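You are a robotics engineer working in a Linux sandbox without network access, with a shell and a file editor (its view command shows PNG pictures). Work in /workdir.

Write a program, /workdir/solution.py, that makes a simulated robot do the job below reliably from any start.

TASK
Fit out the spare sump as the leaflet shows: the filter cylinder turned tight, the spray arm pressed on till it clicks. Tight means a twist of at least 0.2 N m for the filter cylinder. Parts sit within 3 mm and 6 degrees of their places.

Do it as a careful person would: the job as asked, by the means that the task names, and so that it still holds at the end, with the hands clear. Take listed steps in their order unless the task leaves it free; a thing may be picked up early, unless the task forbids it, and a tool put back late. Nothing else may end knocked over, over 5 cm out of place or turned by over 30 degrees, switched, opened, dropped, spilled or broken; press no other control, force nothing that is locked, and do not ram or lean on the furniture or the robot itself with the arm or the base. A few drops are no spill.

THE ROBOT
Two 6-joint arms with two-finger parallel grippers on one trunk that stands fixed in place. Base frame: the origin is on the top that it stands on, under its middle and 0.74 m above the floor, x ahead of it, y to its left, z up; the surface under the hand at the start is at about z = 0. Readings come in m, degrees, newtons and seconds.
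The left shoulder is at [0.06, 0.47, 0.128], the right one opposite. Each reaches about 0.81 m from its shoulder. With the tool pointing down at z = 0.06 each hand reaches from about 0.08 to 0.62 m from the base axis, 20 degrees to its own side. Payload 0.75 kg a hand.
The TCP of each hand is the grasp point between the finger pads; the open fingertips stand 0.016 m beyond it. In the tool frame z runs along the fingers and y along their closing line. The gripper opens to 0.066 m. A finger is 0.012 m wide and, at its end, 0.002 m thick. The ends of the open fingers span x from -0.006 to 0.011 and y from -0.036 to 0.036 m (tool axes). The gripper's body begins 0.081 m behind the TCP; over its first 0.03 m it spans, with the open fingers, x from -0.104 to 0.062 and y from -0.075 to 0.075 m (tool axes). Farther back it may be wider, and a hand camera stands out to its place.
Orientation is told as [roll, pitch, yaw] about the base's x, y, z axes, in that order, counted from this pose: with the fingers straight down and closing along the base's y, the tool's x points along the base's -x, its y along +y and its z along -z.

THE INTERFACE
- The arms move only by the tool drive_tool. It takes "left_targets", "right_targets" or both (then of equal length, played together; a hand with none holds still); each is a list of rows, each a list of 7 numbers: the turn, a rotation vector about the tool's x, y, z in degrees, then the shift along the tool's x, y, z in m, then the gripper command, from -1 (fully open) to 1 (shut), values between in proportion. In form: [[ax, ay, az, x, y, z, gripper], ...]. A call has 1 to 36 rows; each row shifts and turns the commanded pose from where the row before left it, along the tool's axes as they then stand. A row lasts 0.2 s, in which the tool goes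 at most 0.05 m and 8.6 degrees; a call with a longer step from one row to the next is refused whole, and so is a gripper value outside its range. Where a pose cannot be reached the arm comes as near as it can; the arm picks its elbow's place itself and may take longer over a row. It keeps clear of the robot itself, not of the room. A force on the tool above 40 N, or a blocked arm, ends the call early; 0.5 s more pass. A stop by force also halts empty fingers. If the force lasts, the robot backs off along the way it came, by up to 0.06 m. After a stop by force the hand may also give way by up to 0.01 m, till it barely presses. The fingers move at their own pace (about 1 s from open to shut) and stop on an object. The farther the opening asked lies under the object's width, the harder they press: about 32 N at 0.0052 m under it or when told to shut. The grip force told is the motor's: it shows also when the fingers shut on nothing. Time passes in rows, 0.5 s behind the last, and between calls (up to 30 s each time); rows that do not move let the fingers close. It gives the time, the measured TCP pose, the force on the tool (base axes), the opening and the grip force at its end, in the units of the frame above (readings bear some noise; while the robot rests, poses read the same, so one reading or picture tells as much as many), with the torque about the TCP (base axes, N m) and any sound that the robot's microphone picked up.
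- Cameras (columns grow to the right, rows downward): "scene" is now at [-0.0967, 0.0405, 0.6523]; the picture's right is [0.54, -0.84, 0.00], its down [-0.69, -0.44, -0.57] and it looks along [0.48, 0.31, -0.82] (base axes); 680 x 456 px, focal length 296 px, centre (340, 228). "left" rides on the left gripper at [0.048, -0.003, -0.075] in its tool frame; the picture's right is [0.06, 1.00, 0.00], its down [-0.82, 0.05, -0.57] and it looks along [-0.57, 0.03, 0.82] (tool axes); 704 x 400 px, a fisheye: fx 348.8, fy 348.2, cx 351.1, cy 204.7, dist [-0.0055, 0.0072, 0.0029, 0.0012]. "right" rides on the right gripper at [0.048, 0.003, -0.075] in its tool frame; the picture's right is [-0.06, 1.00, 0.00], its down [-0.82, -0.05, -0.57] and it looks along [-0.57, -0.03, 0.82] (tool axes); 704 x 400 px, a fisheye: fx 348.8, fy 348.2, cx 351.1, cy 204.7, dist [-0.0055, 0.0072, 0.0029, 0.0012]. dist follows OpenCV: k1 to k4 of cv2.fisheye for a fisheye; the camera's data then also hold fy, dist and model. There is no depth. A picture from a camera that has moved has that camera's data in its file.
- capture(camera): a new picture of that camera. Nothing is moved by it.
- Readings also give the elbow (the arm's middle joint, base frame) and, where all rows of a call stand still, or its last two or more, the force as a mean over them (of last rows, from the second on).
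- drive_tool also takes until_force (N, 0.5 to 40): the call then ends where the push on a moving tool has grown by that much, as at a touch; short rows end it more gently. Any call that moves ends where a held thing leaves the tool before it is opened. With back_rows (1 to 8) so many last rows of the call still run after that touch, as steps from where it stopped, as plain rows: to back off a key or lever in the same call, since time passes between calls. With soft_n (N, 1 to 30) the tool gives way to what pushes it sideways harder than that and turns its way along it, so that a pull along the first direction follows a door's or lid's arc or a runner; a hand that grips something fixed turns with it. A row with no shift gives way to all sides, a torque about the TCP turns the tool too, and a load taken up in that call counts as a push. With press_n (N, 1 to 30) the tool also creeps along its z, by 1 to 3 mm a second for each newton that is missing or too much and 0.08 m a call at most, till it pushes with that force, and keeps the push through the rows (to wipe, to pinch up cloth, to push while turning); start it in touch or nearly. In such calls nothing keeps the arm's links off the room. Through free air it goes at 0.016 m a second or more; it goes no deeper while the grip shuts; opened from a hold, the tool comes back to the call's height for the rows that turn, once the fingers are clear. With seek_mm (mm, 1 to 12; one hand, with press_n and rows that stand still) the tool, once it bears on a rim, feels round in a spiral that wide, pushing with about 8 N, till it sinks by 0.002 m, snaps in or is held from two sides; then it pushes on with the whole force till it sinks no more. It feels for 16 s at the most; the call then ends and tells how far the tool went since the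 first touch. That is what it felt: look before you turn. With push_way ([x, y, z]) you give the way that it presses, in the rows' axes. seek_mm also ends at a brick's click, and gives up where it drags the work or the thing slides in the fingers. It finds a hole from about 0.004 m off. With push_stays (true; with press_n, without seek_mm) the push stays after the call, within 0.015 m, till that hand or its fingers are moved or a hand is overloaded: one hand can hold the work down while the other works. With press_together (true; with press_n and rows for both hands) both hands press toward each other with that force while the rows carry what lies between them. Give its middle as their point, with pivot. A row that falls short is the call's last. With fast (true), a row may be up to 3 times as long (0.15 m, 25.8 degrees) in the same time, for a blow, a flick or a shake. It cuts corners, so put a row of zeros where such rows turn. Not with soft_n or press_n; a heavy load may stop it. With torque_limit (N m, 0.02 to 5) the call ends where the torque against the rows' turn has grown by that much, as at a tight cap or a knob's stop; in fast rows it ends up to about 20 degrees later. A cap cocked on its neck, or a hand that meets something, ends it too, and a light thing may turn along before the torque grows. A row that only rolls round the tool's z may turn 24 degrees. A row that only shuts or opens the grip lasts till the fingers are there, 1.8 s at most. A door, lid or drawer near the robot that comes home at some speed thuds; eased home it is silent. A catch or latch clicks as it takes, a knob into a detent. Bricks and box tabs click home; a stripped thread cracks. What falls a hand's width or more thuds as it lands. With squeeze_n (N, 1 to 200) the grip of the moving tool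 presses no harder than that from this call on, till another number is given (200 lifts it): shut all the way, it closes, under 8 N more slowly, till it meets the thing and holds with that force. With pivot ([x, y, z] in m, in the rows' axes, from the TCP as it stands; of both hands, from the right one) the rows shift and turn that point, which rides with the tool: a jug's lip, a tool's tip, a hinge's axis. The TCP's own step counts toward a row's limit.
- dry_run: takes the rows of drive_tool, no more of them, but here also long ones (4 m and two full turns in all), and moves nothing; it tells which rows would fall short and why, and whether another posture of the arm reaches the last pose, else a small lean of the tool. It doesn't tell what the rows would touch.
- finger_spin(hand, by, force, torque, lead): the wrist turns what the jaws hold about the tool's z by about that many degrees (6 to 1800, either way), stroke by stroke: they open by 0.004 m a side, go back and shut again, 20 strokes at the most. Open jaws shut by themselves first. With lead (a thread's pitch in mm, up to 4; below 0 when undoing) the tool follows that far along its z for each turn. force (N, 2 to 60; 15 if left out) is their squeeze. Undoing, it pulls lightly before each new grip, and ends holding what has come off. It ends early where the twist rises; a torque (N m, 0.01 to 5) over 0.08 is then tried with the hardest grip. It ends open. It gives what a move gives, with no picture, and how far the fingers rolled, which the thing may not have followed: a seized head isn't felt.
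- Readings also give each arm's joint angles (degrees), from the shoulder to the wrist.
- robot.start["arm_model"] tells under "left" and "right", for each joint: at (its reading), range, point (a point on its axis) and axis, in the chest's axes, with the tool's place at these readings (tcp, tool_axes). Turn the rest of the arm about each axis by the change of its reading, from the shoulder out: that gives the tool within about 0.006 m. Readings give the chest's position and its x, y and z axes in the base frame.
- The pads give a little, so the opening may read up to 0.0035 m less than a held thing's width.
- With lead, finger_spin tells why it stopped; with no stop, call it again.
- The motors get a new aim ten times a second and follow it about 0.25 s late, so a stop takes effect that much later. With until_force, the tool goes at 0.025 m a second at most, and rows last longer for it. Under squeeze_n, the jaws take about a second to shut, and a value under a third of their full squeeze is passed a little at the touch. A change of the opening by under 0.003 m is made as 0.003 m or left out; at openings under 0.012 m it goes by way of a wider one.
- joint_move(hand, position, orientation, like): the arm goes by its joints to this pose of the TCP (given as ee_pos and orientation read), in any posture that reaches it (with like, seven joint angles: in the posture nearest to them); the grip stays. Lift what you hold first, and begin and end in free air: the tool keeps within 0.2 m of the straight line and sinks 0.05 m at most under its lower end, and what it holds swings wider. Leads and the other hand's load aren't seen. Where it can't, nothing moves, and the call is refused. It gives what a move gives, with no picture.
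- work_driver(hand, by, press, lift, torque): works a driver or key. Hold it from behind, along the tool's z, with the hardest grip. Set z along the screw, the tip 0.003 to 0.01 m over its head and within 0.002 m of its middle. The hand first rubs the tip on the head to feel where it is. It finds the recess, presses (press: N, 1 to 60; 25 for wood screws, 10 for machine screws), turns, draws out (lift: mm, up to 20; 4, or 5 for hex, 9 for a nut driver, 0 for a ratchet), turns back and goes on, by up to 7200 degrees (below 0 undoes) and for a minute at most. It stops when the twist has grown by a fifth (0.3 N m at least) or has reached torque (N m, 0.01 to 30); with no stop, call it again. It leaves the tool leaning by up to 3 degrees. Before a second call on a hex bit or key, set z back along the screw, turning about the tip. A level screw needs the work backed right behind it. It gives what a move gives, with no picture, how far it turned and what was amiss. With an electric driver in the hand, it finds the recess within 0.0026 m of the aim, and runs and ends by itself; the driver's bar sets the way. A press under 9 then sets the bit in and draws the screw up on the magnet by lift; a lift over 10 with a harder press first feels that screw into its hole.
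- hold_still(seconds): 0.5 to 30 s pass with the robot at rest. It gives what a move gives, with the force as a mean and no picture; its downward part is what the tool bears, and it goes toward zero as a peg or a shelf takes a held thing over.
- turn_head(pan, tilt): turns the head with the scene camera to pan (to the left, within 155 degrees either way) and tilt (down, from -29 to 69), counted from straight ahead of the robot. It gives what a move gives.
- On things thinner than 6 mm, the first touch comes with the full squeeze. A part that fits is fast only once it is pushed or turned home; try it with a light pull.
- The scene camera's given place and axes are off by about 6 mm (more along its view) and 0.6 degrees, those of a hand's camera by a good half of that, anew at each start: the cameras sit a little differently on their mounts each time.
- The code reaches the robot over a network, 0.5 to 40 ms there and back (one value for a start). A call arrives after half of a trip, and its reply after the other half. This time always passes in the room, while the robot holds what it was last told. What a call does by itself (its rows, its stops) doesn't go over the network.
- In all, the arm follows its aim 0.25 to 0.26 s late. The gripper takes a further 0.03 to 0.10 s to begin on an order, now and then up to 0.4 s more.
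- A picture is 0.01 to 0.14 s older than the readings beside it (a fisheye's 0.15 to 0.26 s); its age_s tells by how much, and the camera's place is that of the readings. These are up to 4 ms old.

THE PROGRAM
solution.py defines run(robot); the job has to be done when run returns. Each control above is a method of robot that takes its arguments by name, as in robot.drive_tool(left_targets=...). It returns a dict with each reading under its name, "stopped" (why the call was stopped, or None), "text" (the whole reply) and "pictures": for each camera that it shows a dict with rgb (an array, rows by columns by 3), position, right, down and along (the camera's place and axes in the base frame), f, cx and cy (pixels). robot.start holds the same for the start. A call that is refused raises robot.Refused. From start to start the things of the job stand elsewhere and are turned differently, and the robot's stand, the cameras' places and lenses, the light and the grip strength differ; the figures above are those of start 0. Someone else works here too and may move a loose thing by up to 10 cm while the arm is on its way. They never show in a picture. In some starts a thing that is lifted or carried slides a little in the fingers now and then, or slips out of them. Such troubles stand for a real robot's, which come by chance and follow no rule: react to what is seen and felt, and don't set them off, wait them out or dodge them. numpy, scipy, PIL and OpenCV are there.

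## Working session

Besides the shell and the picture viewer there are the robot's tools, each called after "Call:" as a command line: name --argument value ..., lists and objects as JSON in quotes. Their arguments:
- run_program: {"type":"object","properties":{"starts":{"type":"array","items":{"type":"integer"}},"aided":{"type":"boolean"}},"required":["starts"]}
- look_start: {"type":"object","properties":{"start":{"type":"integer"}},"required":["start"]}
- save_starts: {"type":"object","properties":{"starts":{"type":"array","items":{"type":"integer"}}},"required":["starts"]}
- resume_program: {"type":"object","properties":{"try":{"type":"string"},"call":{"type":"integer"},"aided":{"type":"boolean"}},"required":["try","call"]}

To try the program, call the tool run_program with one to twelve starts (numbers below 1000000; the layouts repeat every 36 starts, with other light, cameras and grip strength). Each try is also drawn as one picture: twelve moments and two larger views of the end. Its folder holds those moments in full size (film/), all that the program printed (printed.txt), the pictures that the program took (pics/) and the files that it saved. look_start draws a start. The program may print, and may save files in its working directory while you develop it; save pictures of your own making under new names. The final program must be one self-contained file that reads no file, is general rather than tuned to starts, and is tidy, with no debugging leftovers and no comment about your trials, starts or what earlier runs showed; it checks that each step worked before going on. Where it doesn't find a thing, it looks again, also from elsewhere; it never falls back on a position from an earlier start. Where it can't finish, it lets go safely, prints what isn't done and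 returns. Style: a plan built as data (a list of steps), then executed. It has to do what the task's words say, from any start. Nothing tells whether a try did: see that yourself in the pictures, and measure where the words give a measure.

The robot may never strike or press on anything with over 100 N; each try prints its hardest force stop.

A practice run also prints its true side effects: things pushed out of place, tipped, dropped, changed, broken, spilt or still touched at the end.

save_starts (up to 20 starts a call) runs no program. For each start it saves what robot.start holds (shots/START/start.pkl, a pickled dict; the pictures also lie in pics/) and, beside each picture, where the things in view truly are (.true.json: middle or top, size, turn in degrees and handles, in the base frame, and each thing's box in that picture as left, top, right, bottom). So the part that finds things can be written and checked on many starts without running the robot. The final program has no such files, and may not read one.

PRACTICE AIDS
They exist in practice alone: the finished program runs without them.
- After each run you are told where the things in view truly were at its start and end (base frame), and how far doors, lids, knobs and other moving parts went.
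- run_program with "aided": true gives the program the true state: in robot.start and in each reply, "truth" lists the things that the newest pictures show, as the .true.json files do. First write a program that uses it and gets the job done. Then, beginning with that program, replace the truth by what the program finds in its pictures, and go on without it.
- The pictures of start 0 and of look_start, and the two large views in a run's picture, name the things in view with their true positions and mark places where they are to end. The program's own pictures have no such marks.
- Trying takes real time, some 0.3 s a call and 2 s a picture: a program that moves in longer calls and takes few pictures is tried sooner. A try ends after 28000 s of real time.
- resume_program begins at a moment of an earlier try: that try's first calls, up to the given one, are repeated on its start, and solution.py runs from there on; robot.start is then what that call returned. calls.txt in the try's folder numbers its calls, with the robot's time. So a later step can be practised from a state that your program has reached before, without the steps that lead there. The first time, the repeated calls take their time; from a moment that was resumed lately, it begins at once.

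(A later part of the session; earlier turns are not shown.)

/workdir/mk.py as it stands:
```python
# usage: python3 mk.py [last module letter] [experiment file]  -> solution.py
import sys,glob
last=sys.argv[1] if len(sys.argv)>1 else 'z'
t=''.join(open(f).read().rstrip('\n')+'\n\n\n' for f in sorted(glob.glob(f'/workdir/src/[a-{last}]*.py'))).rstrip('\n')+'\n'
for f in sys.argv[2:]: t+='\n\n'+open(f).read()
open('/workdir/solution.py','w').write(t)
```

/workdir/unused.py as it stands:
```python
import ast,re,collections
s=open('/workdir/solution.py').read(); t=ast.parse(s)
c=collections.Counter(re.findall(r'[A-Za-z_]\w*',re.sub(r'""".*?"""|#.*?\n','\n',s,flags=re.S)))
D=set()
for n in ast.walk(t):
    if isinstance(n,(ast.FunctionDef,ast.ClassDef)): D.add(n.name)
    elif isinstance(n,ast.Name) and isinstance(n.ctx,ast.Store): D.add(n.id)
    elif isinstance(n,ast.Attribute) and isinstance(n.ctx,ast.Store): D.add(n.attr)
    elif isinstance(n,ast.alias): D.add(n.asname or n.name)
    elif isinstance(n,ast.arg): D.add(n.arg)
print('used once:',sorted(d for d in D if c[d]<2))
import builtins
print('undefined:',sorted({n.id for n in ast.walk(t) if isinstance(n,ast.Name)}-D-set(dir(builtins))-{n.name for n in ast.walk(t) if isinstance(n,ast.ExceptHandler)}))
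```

View /workdir/runs/033_start229/film.png

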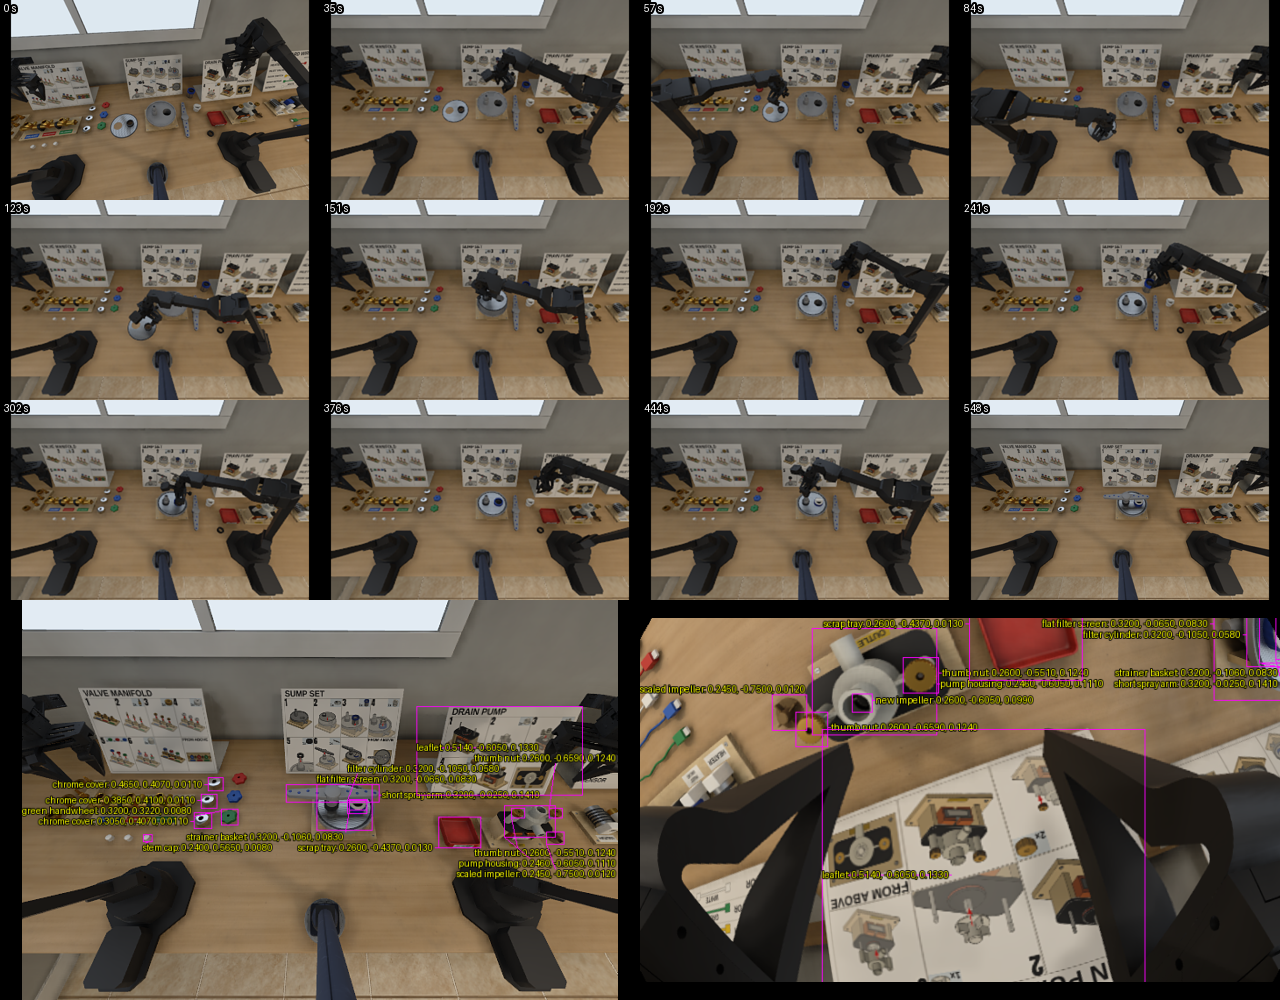

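```bash
cd /workdir && python3 mk.py && python3 unused.py; wc -l solution.py; awk 'length>100' solution.py | wc -l; grep -n -i -E "open\(|pickle|truth|start [0-9]|trial|debug|TODO|imwrite|sleep" solution.py; sed -n 1,445p solution.py
```

```text
used once: ['__post_init__']
undefined: []
1840 solution.py
0
"""Fit out the spare sump: screen, filter cylinder, strainer basket, bearing ring, spray arm.

The head camera finds the parts roughly. The hand cameras then fit edge models of the parts,
which gives their place relative to the fingers and also calibrates the arms' joint readings.
Lengths are in metres, angles in radians, and a pose is a 4 x 4 matrix in the base frame.
"""
import re
from contextlib import suppress
from dataclasses import dataclass
from functools import reduce
from typing import Callable

import cv2
import numpy as np
from scipy.ndimage import map_coordinates, maximum_filter
from scipy.spatial import cKDTree
from scipy.spatial.transform import Rotation

DEG = np.pi / 180
UP = np.array([0.0, 0.0, 1.0])
ON_TABLE = np.eye(6)[:, [0, 1, 5]]    # the nudges that keep a thing resting as it does


class Trouble(Exception):
    """A step did not work as it should."""


# ---------------------------------------------------------------- poses

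def turn(vector):
    return Rotation.from_rotvec(vector).as_matrix()


def turn_vector(matrix):
    return Rotation.from_matrix(matrix).as_rotvec()


def pose(place=(0, 0, 0), axes=None):
    out = np.eye(4)
    out[:3, 3] = place
    if axes is not None:
        out[:3, :3] = axes
    return out


def upright(x, y, z=0.0, yaw=0.0):
    return pose((x, y, z), turn(UP * yaw))


def squared(axes):
    u, _, v = np.linalg.svd(axes)
    return u @ v


def inverse(t):
    return pose(-t[:3, :3].T @ t[:3, 3], t[:3, :3].T)


def carry(t, points):
    return np.asarray(points) @ t[:3, :3].T + t[:3, 3]


def nudged(t, step):
    """The pose shifted by step[:3] and turned in place by step[3:], in base axes."""
    return pose(t[:3, 3] + step[:3], turn(step[3:]) @ t[:3, :3])


def raised(t, height):
    return pose(t[:3, 3] + UP * height, t[:3, :3])


def backed(tool, distance):
    return tool @ pose((0, 0, -distance))


def offset(start, end):
    """The step for which nudged(start, step) is end."""
    return np.r_[end[:3, 3] - start[:3, 3], turn_vector(end[:3, :3] @ start[:3, :3].T)]


def slid(start, end):
    """The pose nearest to the end that sliding on the table leads to from the start."""
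    axes = end[:3, :3] @ start[:3, :3].T
    yaw = np.arctan2(axes[1, 0] - axes[0, 1], axes[0, 0] + axes[1, 1])
    return nudged(start, ON_TABLE @ np.r_[end[:2, 3] - start[:2, 3], yaw])


def shifted_nudge(lever):
    """The matrix that turns a nudge of a body into that of a point riding on it at this lever."""
    out = np.eye(6)
    out[:3, 3:] = np.cross(np.eye(3), lever).T
    return out


def spread(*deviations):
    return np.diag(np.square(deviations))


def yaw_of(t):
    return np.arctan2(t[1, 0], t[0, 0])


def bearing(start, end):
    return np.arctan2(end[1] - start[1], end[0] - start[0])


def lean_of(t):
    return np.arccos(np.clip(t[2, 2], -1, 1))


def toppled(t):
    return lean_of(t) > 60 * DEG


def wrapped(angle, period=2 * np.pi):
    return (angle + period / 2) % period - period / 2


def length(vector):
    return np.linalg.norm(vector, axis=-1)


def unit(vector):
    return vector / (length(vector)[..., None] + 1e-12)


def grid(*axes):
    return np.stack(np.meshgrid(*axes, indexing="ij"), -1).reshape(-1, len(axes))


def span(half, step):
    count = int(np.ceil(half / step - 1e-9))
    return np.arange(-count, count + 1) * step


def yawings(half, step):
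    """Turns about the vertical, as rotation vectors."""
    return UP * span(half, step)[:, None]


def block(*sides, step=0.015):
    """Points all through a box, given its (low, high) along each axis."""
    return grid(*(np.linspace(low, high, int(np.ceil((high - low) / step)) + 1)
                  for low, high in sides))


# ---------------------------------------------------------------- what the parts look like

CHANNELS = np.array([[1 / 3, 1 / 3, 1 / 3], [-1, 0, 1], [-0.6, 0, 1], [1, 0, 0], [0, 0, 1]])
LIGHT, BLUENESS, PALLOR, RED, BLUE = range(5)
RISES, FALLS, EITHER = 1, -1, 0        # what the channel does outward across an edge
FAR, FLANK, NEAR, ALL = -1, 0, 1, 2    # on which side of the thing it shows, seen from above
EDGE = np.dtype([("at", float, 3), ("along", float, 3), ("out", float, 3),
                 ("channel", int), ("sign", int), ("side", int)])


def edge_points(at, along, out, channel, sign, side):
    points = np.zeros(len(at), EDGE)
    points["at"], points["along"], points["out"] = at, along, out
    points["channel"], points["sign"], points["side"] = channel, sign, side
    return points


def circle(radius, z, channel, sign, side=ALL, x=0.0, y=0.0, count=40, keep=None):
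    angle = (np.arange(count) + 0.5) * 2 * np.pi / count
    out = np.c_[np.cos(angle), np.sin(angle), np.zeros(count)]
    if keep is not None:
        out = out[keep(out)]
    return edge_points(radius * out + (x, y, z), np.cross(UP, out), out, channel, sign, side)


def line(start, end, out, channel, sign, side=ALL, count=10):
    at = np.linspace(start, end, count + 2)[1:-1]
    return edge_points(at, unit(at[-1] - at[0]), unit(np.array(out, float)), channel, sign, side)


def flanks(radius, low, high, channel, sign, count):
    """Points all over a cylinder's wall, of which those on its outline will show."""
    points = np.concatenate([circle(radius, z, channel, sign, FLANK, count=70)
                             for z in np.linspace(low, high, count + 2)[1:-1]])
    points["along"] = UP
    return points


def beyond_both(first, second):
    """The signed distance from a solid, given those from two of its faces that meet squarely."""
    outside = np.hypot(np.maximum(first, 0), np.maximum(second, 0))
    return outside + np.minimum(np.maximum(first, second), 0)


@dataclass
class Drum:
    """An upright solid cylinder with round holes (x, y, radius) through it."""
    radius: float
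    low: float
    high: float
    x: float = 0.0
    y: float = 0.0
    holes: tuple = ()

    def hides(self, points, eye, grow):
        ray = eye - points
        rise = np.where(abs(ray[:, 2]) < 1e-9, 1e-9, ray[:, 2])
        ends = (np.array([[self.low - grow], [self.high + grow]]) - points[:, 2]) / rise
        first, last = np.clip(ends.min(0), 0, 1), np.clip(ends.max(0), 0, 1)
        start, ray = points[:, :2], ray[:, :2]
        closest = (((self.x, self.y) - start) * ray).sum(1) / ((ray ** 2).sum(1) + 1e-12)
        closest = start + np.clip(closest, first, last)[:, None] * ray
        hit = (last > first) & (length(closest - (self.x, self.y)) < self.radius + grow)
        for x, y, radius in self.holes:
            widest = np.maximum(*(length(start + s[:, None] * ray - (x, y)) for s in (first, last)))
            hit &= widest > radius - grow
        return hit

    def distance(self, points):
        aside = length(points[..., :2] - (self.x, self.y)) - self.radius
        above = np.maximum(points[..., 2] - self.high, self.low - points[..., 2])
        return beyond_both(aside, above)

    def corners(self):
        rims = (circle(self.radius, z, 0, 0, x=self.x, y=self.y, count=8 + int(300 * self.radius))
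                for z in (self.low, self.high))
        return np.concatenate([rim["at"] for rim in rims])


@dataclass
class Card:
    """A card that stands on the y axis and leans back, with the space beneath it."""
    half_width: float
    deep: float
    high: float
    foot: float

    def before(self, points):
        return points @ unit(np.array([-self.high, 0, self.deep]))

    def hides(self, points, eye, grow):
        behind, ahead = -self.before(points), self.before(eye)
        crossing = points + (eye - points) * (behind / (behind + ahead + 1e-12))[:, None]
        return ((behind > 0.001) & (abs(crossing[:, 1]) < self.half_width + grow)
                & (crossing[:, 2] < self.high + grow))

    def distance(self, points):
        x, y, z = np.moveaxis(points, -1, 0)
        outside = np.max([self.before(points), x - self.deep, z - self.high], 0)
        return beyond_both(outside, abs(y) - self.half_width)

    def corners(self):
        side = (0, 0), (self.deep, self.high), (self.foot, 0)
        return np.array([(x, way * self.half_width, z) for x, z in side for way in (1, -1)])


@dataclass(eq=False)
class Shape:
    """A thing in its own frame: the origin under its middle, z up."""
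    name: str
    edges: np.ndarray
    solids: list
    period: float = 0.0    # the turn after which it looks the same; 0 if it is round
    leans: tuple = ()      # at which it comes to rest when it topples over
    safe_lean: float = 0.0    # from which it drops back onto its foot
    toppled_edges: np.ndarray = None

    def __post_init__(self):
        self.edges = np.concatenate(self.edges)
        self.toppled_edges = np.concatenate(self.toppled_edges or [self.edges])
        self.height = max(solid.high for solid in self.solids)
        self.corners = np.concatenate([solid.corners() for solid in self.solids])
        self.radius = length(self.corners[:, :2]).max()
        self.rests = [np.eye(4), *map(self.leaning, self.leans)]

    def leaning(self, lean):
        """The pose in which it touches the table at this lean, its middle over the origin."""
        axes = turn((0, lean, 0)) @ turn(UP * 90 * DEG)
        return pose((-np.sin(lean) * self.height / 2, 0, -(self.corners @ axes[2]).min()), axes)

    def headings(self, place, step):
        """Turns about the vertical that cover all the ways in which it can look as it rests."""
        lying = abs(place[2, 2]) < 0.9
        return yawings(np.pi if lying else self.period / 2, step)

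    def off_rest(self, place):
        return min(abs(lean_of(place) - lean) for lean in (0.0, *self.leans))

    def lowest(self, place):
        return carry(place, self.corners)[:, 2].min()

    def distance(self, place, points):
        local = carry(inverse(place), points)
        return np.min([solid.distance(local) for solid in self.solids], 0)


# The sump's and the screen's x axis runs from the spindle to the bore.
BORE_X, SPINDLE_X = 0.04, -0.04
BORE_FLOOR, DISH_FLOOR, RIM_TOP, SHOULDER, SPINDLE_TOP = 0.022, 0.072, 0.0785, 0.116, 0.145
NOZZLES = [(way * x, way * y) for way in (1, -1)
           for x, y in ((0.045, 0.004), (0.072, -0.004), (0.098, 0.003), (0.124, -0.002))]

SUMP = Shape("sump", [
    circle(0.096, RIM_TOP, BLUENESS, FALLS, FAR, count=120),
    circle(0.0266, DISH_FLOOR, LIGHT, RISES, x=BORE_X, count=60),
    circle(0.0266, BORE_FLOOR + 0.0004, LIGHT, RISES, x=BORE_X),
    circle(0.0074, SPINDLE_TOP, LIGHT, RISES, x=SPINDLE_X, count=30),
    circle(0.0154, SHOULDER, LIGHT, EITHER, x=SPINDLE_X, count=24),
], [
    Drum(0.096, 0.0, DISH_FLOOR, holes=((BORE_X, 0, 0.0266),)),
    Drum(0.096, DISH_FLOOR, RIM_TOP, holes=((0, 0, 0.090),)),
    Drum(0.0154, DISH_FLOOR, SHOULDER, x=SPINDLE_X),
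    Drum(0.011, SHOULDER, SPINDLE_TOP, x=SPINDLE_X),
    *(Drum(0.026, 0.0, 0.012, x, y) for x, y in grid((-0.078, 0.078), (-0.063, 0.063))),
], 2 * np.pi)

SCREEN = Shape("flat filter screen", [
    circle(0.0885, 0.002, RED, RISES, count=90),
    circle(0.083, 0.002, BLUE, FALLS, count=90),
    circle(0.0267, 0.002, BLUENESS, RISES, x=BORE_X),
    circle(0.0234, 0.0202, LIGHT, RISES, FAR, x=SPINDLE_X, count=60),
    circle(0.0182, 0.0202, BLUE, RISES, FAR, x=SPINDLE_X, count=60),
    circle(0.0182, 0.0202, BLUE, EITHER, NEAR, x=SPINDLE_X),
], [
    Drum(0.0885, 0.0, 0.002, holes=((BORE_X, 0, 0.0267), (SPINDLE_X, 0, 0.0182))),
    Drum(0.0234, 0.002, 0.0202, x=SPINDLE_X, holes=((SPINDLE_X, 0, 0.0182),)),
], 2 * np.pi)

CYLINDER = Shape("filter cylinder", [
    circle(0.0292, 0.067, BLUENESS, FALLS, FAR, count=60),
    circle(0.0292, 0.0512, BLUENESS, FALLS, NEAR, count=60),
    circle(0.0223, 0.067, BLUE, RISES, count=60),
    circle(0.0226, 0.0518, RED, FALLS, FAR),
    circle(0.0225, 0.0067, RED, RISES, FAR, count=60),
], [
    Drum(0.0257, 0.0, 0.0512, holes=((0, 0, 0.0224),)),
    Drum(0.0292, 0.0512, 0.067, holes=((0, 0, 0.0224),)),
], leans=(86 * DEG, 180 * DEG), toppled_edges=[
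    circle(0.0292, 0.067, BLUENESS, FALLS, FAR, count=60),
    circle(0.0292, 0.0512, BLUENESS, FALLS, NEAR, count=60),
    circle(0.0255, 0.0512, BLUENESS, RISES, FAR),
    flanks(0.0292, 0.0512, 0.067, BLUENESS, FALLS, count=6),
    circle(0.0257, 0.0, RED, RISES, NEAR, count=60),
    flanks(0.0257, 0.0, 0.0067, RED, RISES, count=2),
])

BASKET = Shape("strainer basket", [
    circle(0.026, 0.0405, BLUE, FALLS, FAR, count=60),
    circle(0.026, 0.0385, BLUE, FALLS, NEAR, count=60),
    circle(0.0176, 0.0405, BLUE, RISES),
    circle(0.0191, 0.0, BLUE, FALLS, NEAR, count=60),
    *(line((-0.02, y, 0.055), (0.02, y, 0.055), (0, y, 0), BLUE, FALLS, count=14)
      for y in (0.0058, -0.0058)),
    *(line((x, -0.005, 0.055), (x, 0.005, 0.055), (x, 0, 0), BLUE, FALLS, FAR, count=6)
      for x in (0.0198, -0.0198)),
], [
    Drum(0.0191, 0.0, 0.0385),
    Drum(0.026, 0.0385, 0.0405),
    *(Drum(0.0056, 0.0405, 0.055, x=x) for x in np.linspace(-0.016, 0.016, 7)),
], np.pi, leans=(81 * DEG,), toppled_edges=[
    circle(0.026, 0.0405, PALLOR, FALLS, FAR, count=60),
    circle(0.026, 0.0385, PALLOR, FALLS, NEAR, count=60),
    circle(0.0191, 0.0, PALLOR, FALLS, NEAR, count=60),
    flanks(0.0191, 0.0, 0.0385, PALLOR, FALLS, count=12),
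])

RING = Shape("bearing ring", [
    circle(0.0187, 0.012, RED, RISES, FAR, count=50),
    circle(0.0187, 0.0, RED, RISES, NEAR, count=50),
    circle(0.0116, 0.012, RED, FALLS, NEAR, count=24),
    circle(0.0118, 0.0, RED, FALLS, FAR, count=24),
], [
    Drum(0.0187, 0.0, 0.012, holes=((0, 0, 0.0116),)),
], leans=(90 * DEG,), safe_lean=40 * DEG, toppled_edges=[
    circle(0.0187, 0.012, RED, RISES, FAR, count=50),
    circle(0.0187, 0.0, RED, RISES, NEAR, count=50),
    flanks(0.0187, 0.0, 0.012, RED, RISES, count=5),
])

SPRAY_ARM = Shape("spray arm", [
    circle(0.024, 0.0227, BLUENESS, FALLS, FAR, keep=lambda out: abs(out[:, 1]) > 0.75),
    circle(0.024, 0.0, BLUENESS, FALLS, NEAR, keep=lambda out: abs(out[:, 1]) > 0.75),
    circle(0.024, 0.0227, LIGHT, EITHER),
    *(circle(0.0044, 0.017, BLUENESS, FALLS, x=x, y=y, count=10) for x, y in NOZZLES),
    *(line((0.03 * a, 0.018 * b, 0.0148), (0.12 * a, 0.0123 * b, 0.0148), (0, b, 0),
           BLUENESS, FALLS, FAR, count=12) for a in (1, -1) for b in (1, -1)),
], [
    Drum(0.024, 0.0, 0.0227),
    *(Drum(0.0195 - 0.06 * abs(x), 0.003, 0.015, x=x) for x in np.linspace(-0.124, 0.124, 18)),
], np.pi)

LEAFLET = Shape("leaflet", [
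    line((0, -0.21, 0), (0, 0.21, 0), (-1, 0, 0), BLUENESS, FALLS, count=24),
    line((0.151, -0.21, 0.265), (0.151, 0.21, 0.265), (0.5, 0, 0.87), LIGHT, FALLS, count=14),
    *(line((0, y, 0), (0.151, y, 0.265), (0, y, 0), BLUE, FALLS, count=16) for y in (0.21, -0.21)),
], [Card(0.21, 0.151, 0.265, 0.193)], 2 * np.pi)


def finger_shape(gap):
    """The outline of both fingertips in the tool frame, as the hand's own camera sees it."""
    edges = []
    for way in (1, -1):
        outer, corner, inner, outer_root, inner_root = (
            (x, way * (gap / 2 + y), z) for x, y, z in (
                (0.0085, 0.0017, 0.016), (0.0084, 0.0001, 0.016), (-0.0015, 0.0001, 0.016),
                (0.0157, 0.0172, -0.02), (-0.0179, 0.0046, -0.03)))
        edges += [line(outer, outer_root, (1, 0.3 * way, 0.3), LIGHT, RISES, count=16),
                  line(corner, inner, (0, -way, 0.3), LIGHT, RISES, count=8),
                  line(inner, inner_root, (-0.3, -way, 0), LIGHT, RISES, count=16)]
    return Shape("fingers", edges, [Drum(0.0, 0.0, 0.0)])


# One finger as two convex pieces (blade and knuckle); y counts outward from its pad.
FINGER_PIECES = [
    np.array([(0.0085, 0, 0.016), (0.0085, 0.0017, 0.016), (-0.0015, 0, 0.016),
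              (0.0187, 0.024, -0.035), (-0.030, 0.008, -0.064), (0.0, 0.04, -0.06)]),
    np.array([(x, y, z) for x, z in ((0.02, -0.03), (0.027, -0.036), (0.031, -0.045), (0.03, -0.07),
                                     (0.0, -0.07)) for y in (0.004, 0.033)]),
]

# The room that the hand takes up, in the tool frame.
FINGER_POINTS = np.concatenate([
    np.linspace((0.0085, 0.002, 0.016), (0.0187, 0.024, -0.035), 5),
    np.linspace((-0.0015, 0.002, 0.016), (-0.030, 0.01, -0.064), 6),
    np.linspace((0.02, 0.006, -0.03), (0.02, 0.033, -0.03), 3),
    block((0.0, 0.03), (0.004, 0.033), (-0.075, -0.042)),
])
HAND_POINTS = np.concatenate([
    block((-0.022, 0.022), (-0.075, 0.075), (-0.1, -0.081), step=0.022),     # rail
    block((0.038, 0.062), (-0.011, 0.011), (-0.088, -0.064), step=0.024),    # camera
    block((-0.106, -0.04), (-0.023, 0.023), (-0.15, -0.09), step=0.03),      # housing opposite it
    block((-0.03, 0.03), (-0.03, 0.03), (-0.22, -0.085), step=0.03),         # motor and wrist
])
FOREARM_RADIUS = 0.035


def finger_points(gap):
    finger = FINGER_POINTS + (0, gap / 2, 0)
    return np.r_[finger, finger * (1, -1, 1)]


def headroom(tool, gap):
    """How far the hand could still go down before it comes too near the table."""
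    return min(carry(tool, HAND_POINTS)[:, 2].min() - 0.01,
               carry(tool, finger_points(gap))[:, 2].min() + 0.001)


# ---------------------------------------------------------------- fitting shapes to pictures
```

```bash
cd /workdir && sed -n 445,715p solution.py
```

```text
UNTURNED = np.zeros((1, 3))


@dataclass
class Fit:
    pose: np.ndarray
    information: np.ndarray    # what the edges tell about a nudge of the pose
    support: float             # the share of the expected edges that was found
    count: int                 # how many edge points were found

    @property
    def good(self):
        return self.support > 0.45 and self.count >= 20


class View:
    """One picture, the camera's pose, and what is known to stand in the way."""

    def __init__(self, picture):
        axes = squared(np.array([picture["right"], picture["down"], picture["along"]]).T)
        self.camera = pose(picture["position"], axes)
        self.focal = np.array([picture["f"], picture.get("fy", picture["f"])])
        self.centre = np.array([picture["cx"], picture["cy"]]) - 0.5
        self.fisheye = picture["dist"] if picture.get("model") == "fisheye" else None
        self.rgb = picture["rgb"].astype(np.float32)
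        exposure = 110 / max(np.percentile(self.rgb.mean(2), 70), 20)
        planes = np.moveaxis(self.rgb @ CHANNELS.T * exposure, 2, 0).astype(np.float32)
        self.sharp = np.array([cv2.GaussianBlur(plane, (0, 0), 0.7) for plane in planes])
        soft = 1.0 if self.fisheye is None else 1.8
        self.soft = np.array([cv2.GaussianBlur(plane, (0, 0), soft) for plane in planes])
        self.usable = np.zeros(self.rgb.shape[:2], bool)
        self.usable[3:-3, 3:-3] = True

    def project(self, points):
        local = (np.asarray(points) - self.camera[:3, 3]) @ self.camera[:3, :3]
        if self.fisheye is None:
            return local[..., :2] / np.maximum(local[..., 2:], 1e-3) * self.focal + self.centre
        aside = np.hypot(local[..., 0], local[..., 1]) + 1e-12
        angle = np.arctan2(aside, local[..., 2])
        bent = angle * np.polyval([*self.fisheye[::-1], 1], np.minimum(angle, 1.6) ** 2)
        return local[..., :2] * (bent / aside)[..., None] * self.focal + self.centre

    def index(self, pixels):
        rows, columns = self.usable.shape
        return (np.clip(np.rint(pixels[..., 1]), 0, rows - 1).astype(int),
                np.clip(np.rint(pixels[..., 0]), 0, columns - 1).astype(int))

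    def cover(self, corners, margin):
        """Leave out the part of the picture that this convex body takes up."""
        ribs = np.linspace(corners[:, None], corners[None, :], 9).reshape(9, -1, 3)
        outline = np.clip(self.project(ribs), -3000, 3000).round().astype(np.int32)
        mask = np.zeros(self.usable.shape, np.uint8)
        count = len(corners)
        for a in range(count):
            for b in range(a):
                for c in range(b):
                    sides = [outline[:, i * count + j] for i, j in ((a, b), (b, c), (c, a))]
                    cv2.fillPoly(mask, [np.concatenate(sides)], 1)
        self.usable &= cv2.dilate(mask, np.ones((2 * margin + 1,) * 2, np.uint8)) == 0

    def shown_edges(self, shape, place, others):
        """The shape's edge points that nothing hides, with their pixels and outward normals."""
        edges = shape.toppled_edges if toppled(place) else shape.edges
        eye = carry(inverse(place), self.camera[:3, 3])
        facing = (unit((eye - edges["at"])[:, :2]) * edges["out"][:, :2]).sum(1)
        side = np.sign(facing * (eye[2] - edges["at"][:, 2])) * (abs(facing) > 0.045)
        edges = edges[(edges["side"] == ALL) | (edges["side"] == side)]
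        shown = np.ones(len(edges), bool)
        for solid in shape.solids:
            shown &= ~solid.hides(edges["at"], eye, -0.0006)
        for other, other_place in others:
            points = carry(inverse(other_place) @ place, edges["at"])
            eye = carry(inverse(other_place), self.camera[:3, 3])
            for solid in other.solids:
                hidden = solid.hides(points, eye, 0.0012)
                touching = solid.distance(points) < 0.0012
                shown &= ~np.where(touching, solid.hides(points, eye, -0.0006), hidden)
        edges = edges[shown]
        pixels, ahead, outside = (self.project(carry(place, edges["at"] + 1e-4 * step))
                                  for step in (0, edges["along"], edges["out"]))
        normals = unit(ahead - pixels)[:, ::-1] * (-1, 1)
        normals *= np.sign(((outside - pixels) * normals).sum(1))[:, None]
        return edges, pixels, normals

    def scores(self, shape, place, shifts, others=()):
        """How well the shape's outline matches the picture at each shift of its place."""
        edges, _, normals = self.shown_edges(shape, place, others)
        signed = np.flatnonzero(edges["sign"] != EITHER)
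        signed = signed[::max(1, len(signed) // 70)]
        edges, across = edges[signed], normals[signed] * (1.3 if self.fisheye is None else 2.5)
        pixels = self.project(carry(place, edges["at"]) + shifts[:, None])
        outer, inner = (self.soft[(edges["channel"], *self.index(pixels + way * across))]
                        for way in (1, -1))
        usable = self.usable[self.index(pixels)]
        match = np.clip(edges["sign"] * (outer - inner) / 20, -0.6, 1) * usable
        return match.sum(1) / (0.7 * usable.sum(1) + 0.3 * len(edges) + 4)

    def search(self, shape, place, reach, depth=0.0, turns=UNTURNED, others=()):
        """For each turn the best matching pose within reach and its score, the very best first."""
        middle = carry(place, UP * shape.height / 2)
        sight = middle - self.camera[:3, 3]
        stride = length(sight) / self.focal[0] * (1.2 if self.fisheye is None else 4)
        across = unit(np.cross(sight, self.camera[:3, 0]))
        ways = unit(np.array([np.cross(across, sight), across, sight])) if depth else np.eye(3)
        shifts = grid(span(reach, stride), span(reach, stride), span(depth, 0.006)) @ ways
        found = []
        for axes in turn(turns):
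            turned = pose(middle, axes) @ pose(-middle) @ place
            scores = self.scores(shape, turned, shifts, others)
            found.append((pose(shifts[scores.argmax()]) @ turned, scores.max()))
        return sorted(found, key=lambda item: -item[1])

    def find_edges(self, edges, pixels, normals, reach):
        """For each point: how far along its normal the nearest strong step lies, and its height."""
        steps = np.arange(-reach - 1.5, reach + 1.6, 0.5)
        channel = np.repeat(edges["channel"][:, None], len(steps), 1)
        profile = 0
        for aside in (-1.2, 0, 1.2):
            at = ((pixels + aside * normals[:, ::-1] * (-1, 1))[:, None]
                  + steps[:, None] * normals[:, None])
            profile = profile + map_coordinates(
                self.sharp, [channel, at[..., 1], at[..., 0]], order=1, mode="nearest") / 3
        slope, sign = profile[:, 2:] - profile[:, :-2], edges["sign"][:, None]
        slope = np.where(sign == EITHER, abs(slope), slope * sign)
        before, middle, after, steps = slope[:, :-2], slope[:, 1:-1], slope[:, 2:], steps[2:-2]
        peaks = np.where((middle >= before) & (middle >= after), middle, 0)
        best = (np.sqrt(np.maximum(peaks, 0)) * np.exp(-0.8 * (steps / reach) ** 2)).argmax(1)
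        before, height, after = (a[np.arange(len(best)), best] for a in (before, peaks, after))
        fraction = 0.25 * (before - after) / np.minimum(before - 2 * height + after, -1e-6)
        return steps[best] + np.clip(fraction, -0.25, 0.25), height

    def refine(self, shape, place, doubt, others=(), expected=None, reaches=(8, 6, 4, 3, 2, 2)):
        """Move the shape until its edges lie on those in the picture.

        doubt: the covariance of the nudge from the expected pose to the true one.
        """
        expected = place if expected is None else expected
        belief = np.linalg.inv(doubt)
        stiffness = belief / 4    # slack while the edges are being paired, taken up at the end
        spin = np.r_[0, 0, 0, place[:3, 2]] * (0 if shape.period and not toppled(place) else 1000)
        for reach in reaches:
            edges, pixels, normals = self.shown_edges(shape, place, others)
            usable = self.usable[self.index(pixels)]
            if reach > 3:
                usable &= edges["sign"] != EITHER
            if usable.sum() < 8:
                return Fit(place, np.zeros((6, 6)), 0.0, 0)
            edges, pixels, normals = edges[usable], pixels[usable], normals[usable]
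            distance, height = self.find_edges(edges, pixels, normals, reach)
            found = pixels + distance[:, None] * normals
            trust = np.clip((height - 1.2) / 5, 0, 1) * self.usable[self.index(found)]
            for _ in range(4):
                points = carry(place, edges["at"])
                pixels = self.project(points)
                miss = ((found - pixels) * normals).sum(1)
                slope = np.stack([((self.project(points + 1e-5 * axis) - pixels) * normals).sum(1)
                                  for axis in np.eye(3)], 1) / 1e-5
                slope = np.c_[slope, np.cross(points - place[:3, 3], slope)]
                weight = trust / (1 + (miss / (0.3 * reach)) ** 2) ** 2 / (0.4 * reach) ** 2
                information = slope.T @ (slope * weight[:, None])
                pull = slope.T @ (weight * miss) + stiffness @ offset(place, expected)
                held_back = information + stiffness + np.outer(spin, spin)
                place = nudged(place, np.linalg.solve(held_back, pull))
        pull = (information + stiffness) @ offset(expected, place)
        place = nudged(expected, np.linalg.solve(information + belief, pull))
        tolerance = max(1.0, 0.0005 * np.median(length(slope[:, :3])))
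        matched = (abs(miss) < tolerance) & (trust > 0.1)
        signed = edges["sign"] != EITHER
        return Fit(place, information, matched[signed].sum() / max(signed.sum(), 1), matched.sum())

    def confirm(self, shape, expected, rivals, doubt, others):
        """The pose fitted from the expected one, unless a rival start fits clearly better."""
        best = self.refine(shape, expected, doubt, others)
        to_beat = best.count * (1.15 if best.support < 0.7 else 1.4)
        for start, _ in rivals[:3]:
            fit = self.refine(shape, start, doubt, others, expected)
            if fit.support > 0.65 and fit.count > to_beat:
                best, to_beat = fit, fit.count
        return best.pose if best.good else None

    def find_askew(self, shape, guess, reach, turns, others):
        """The pose of a thing near the guess that doesn't rest as it was thought to, or None."""
        rough = self.search(shape, guess, reach, 0.012, turns, others)[:2]
        spot = pose(carry(guess, UP * shape.height / 2) * (1, 1, 0))
        for rest in shape.rests if shape.leans else []:
            headings = shape.headings(rest, 10 * DEG)
            rough += self.search(shape, spot @ rest, reach, 0.012, headings, others)[:1]
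        leans = grid(span(20 * DEG, 10 * DEG), span(20 * DEG, 10 * DEG), [0.0])
        doubt = spread(*[0.01] * 3, *[10 * DEG] * 3)
        fits = [self.refine(shape, start, doubt, others) for place, _ in rough
                for start, _ in self.search(shape, place, 0.008, 0.012, leans, others)[:3]]
        fit = max(fits, key=lambda fit: fit.count * np.cos(shape.off_rest(fit.pose)) ** 4)
        return fit.pose if fit.good and fit.support > 0.7 else None


# ---------------------------------------------------------------- the arms' geometry

MOVING_JOINTS = [0, 1, 3, 4, 5, 6]
ELBOW = 2
TOOL_DOWN = np.diag([-1.0, 1.0, -1.0])
EASY_POSTURE = np.array([0, 10, 75, 0, 95, 0]) * DEG
LONGEST_REACH = 0.597    # from the shoulder to the wrist, with the elbow still bent
WRIST_BEHIND = 0.2


def hand_axes(yaw, tilt=0.0):
    """Fingers down, turned about the vertical, then tipped forward about their closing line."""
    return turn(UP * yaw) @ TOOL_DOWN @ turn((0, -tilt, 0))


class Linkage:
    """Forward and inverse kinematics of one arm."""

    def __init__(self, start, side):
        model = start["arm_model"][side]
        chest = pose(start["chest position"], np.array(start["chest axes"]).T)
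        self.home = np.radians(model["at"])[MOVING_JOINTS]
        self.limits = np.radians(model["range"])[MOVING_JOINTS]
        self.points = carry(chest, np.array(model["point"])[MOVING_JOINTS])
        self.axes = unit(np.array(model["axis"])[MOVING_JOINTS] @ chest[:3, :3].T)
        self.tool = chest @ pose(model["tcp"], squared(np.array(model["tool_axes"]).T))
        self.shoulder = self.points[1]

    def forward(self, joints):
        """The tool's pose, its nudge for a turn of each joint, and where the joints are."""
        link, links = np.eye(4), []
        for point, turned in zip(self.points, turn(self.axes * (joints - self.home)[:, None])):
            links.append(link)
            link = link @ pose(point - turned @ point, turned)
        tool, links = link @ self.tool, np.array(links)
        axes = (links[:, :3, :3] @ self.axes[..., None])[..., 0]
        points = (links[:, :3, :3] @ self.points[..., None])[..., 0] + links[:, :3, 3]
        return tool, np.c_[np.cross(axes, tool[:3, 3] - points), axes].T, points

    def solve(self, target, joints):
        """The joint angles near the given ones that reach the target, or None."""
        for _ in range(25):
            tool, slope, _ = self.forward(joints)
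            miss = offset(tool, target)
            if length(miss) < 1e-5:
                return joints
            step = slope.T @ np.linalg.solve(slope @ slope.T + 1e-5 * np.eye(6), miss)
            joints = joints + step * min(1, 0.5 / abs(step).max())
        return None

    def posture(self, target):
        """The elbow-up joint angles that reach the target well within their ranges, or None."""
        wrist = backed(target, WRIST_BEHIND)[:3, 3]
        if length(wrist - self.shoulder) > LONGEST_REACH:
            return None
        joints = EASY_POSTURE.copy()
        joints[0] = bearing(self.shoulder, wrist) * self.axes[0, 2]
        tool, slope, _ = self.forward(joints)
        joints[5] = offset(tool, target)[3:] @ slope[3:, 5]
        joints = self.solve(target, joints)
        if joints is None:
            return None
        joints = wrapped(joints)
        spare = np.minimum(joints - self.limits[:, 0], self.limits[:, 1] - joints)
        return joints if spare.min() > 8 * DEG and joints[ELBOW] > 25 * DEG else None


# ---------------------------------------------------------------- moving an arm

WIDEST = 0.066
SHUT = 0.0
JITTER = np.array([0.05, 0.05, 0.08, 0.1, 0.1, 0.2]) * DEG
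SLACK_DOUBT = np.array([1.2, 1.2, 1.2, 2.5, 2.0, 2.0]) * DEG
MODEL_DOUBT = spread(*[0.0013] * 3, *[0.4 * DEG] * 3)
IMPLAUSIBLE = 5.0 ** 2    # standard deviations, squared
```

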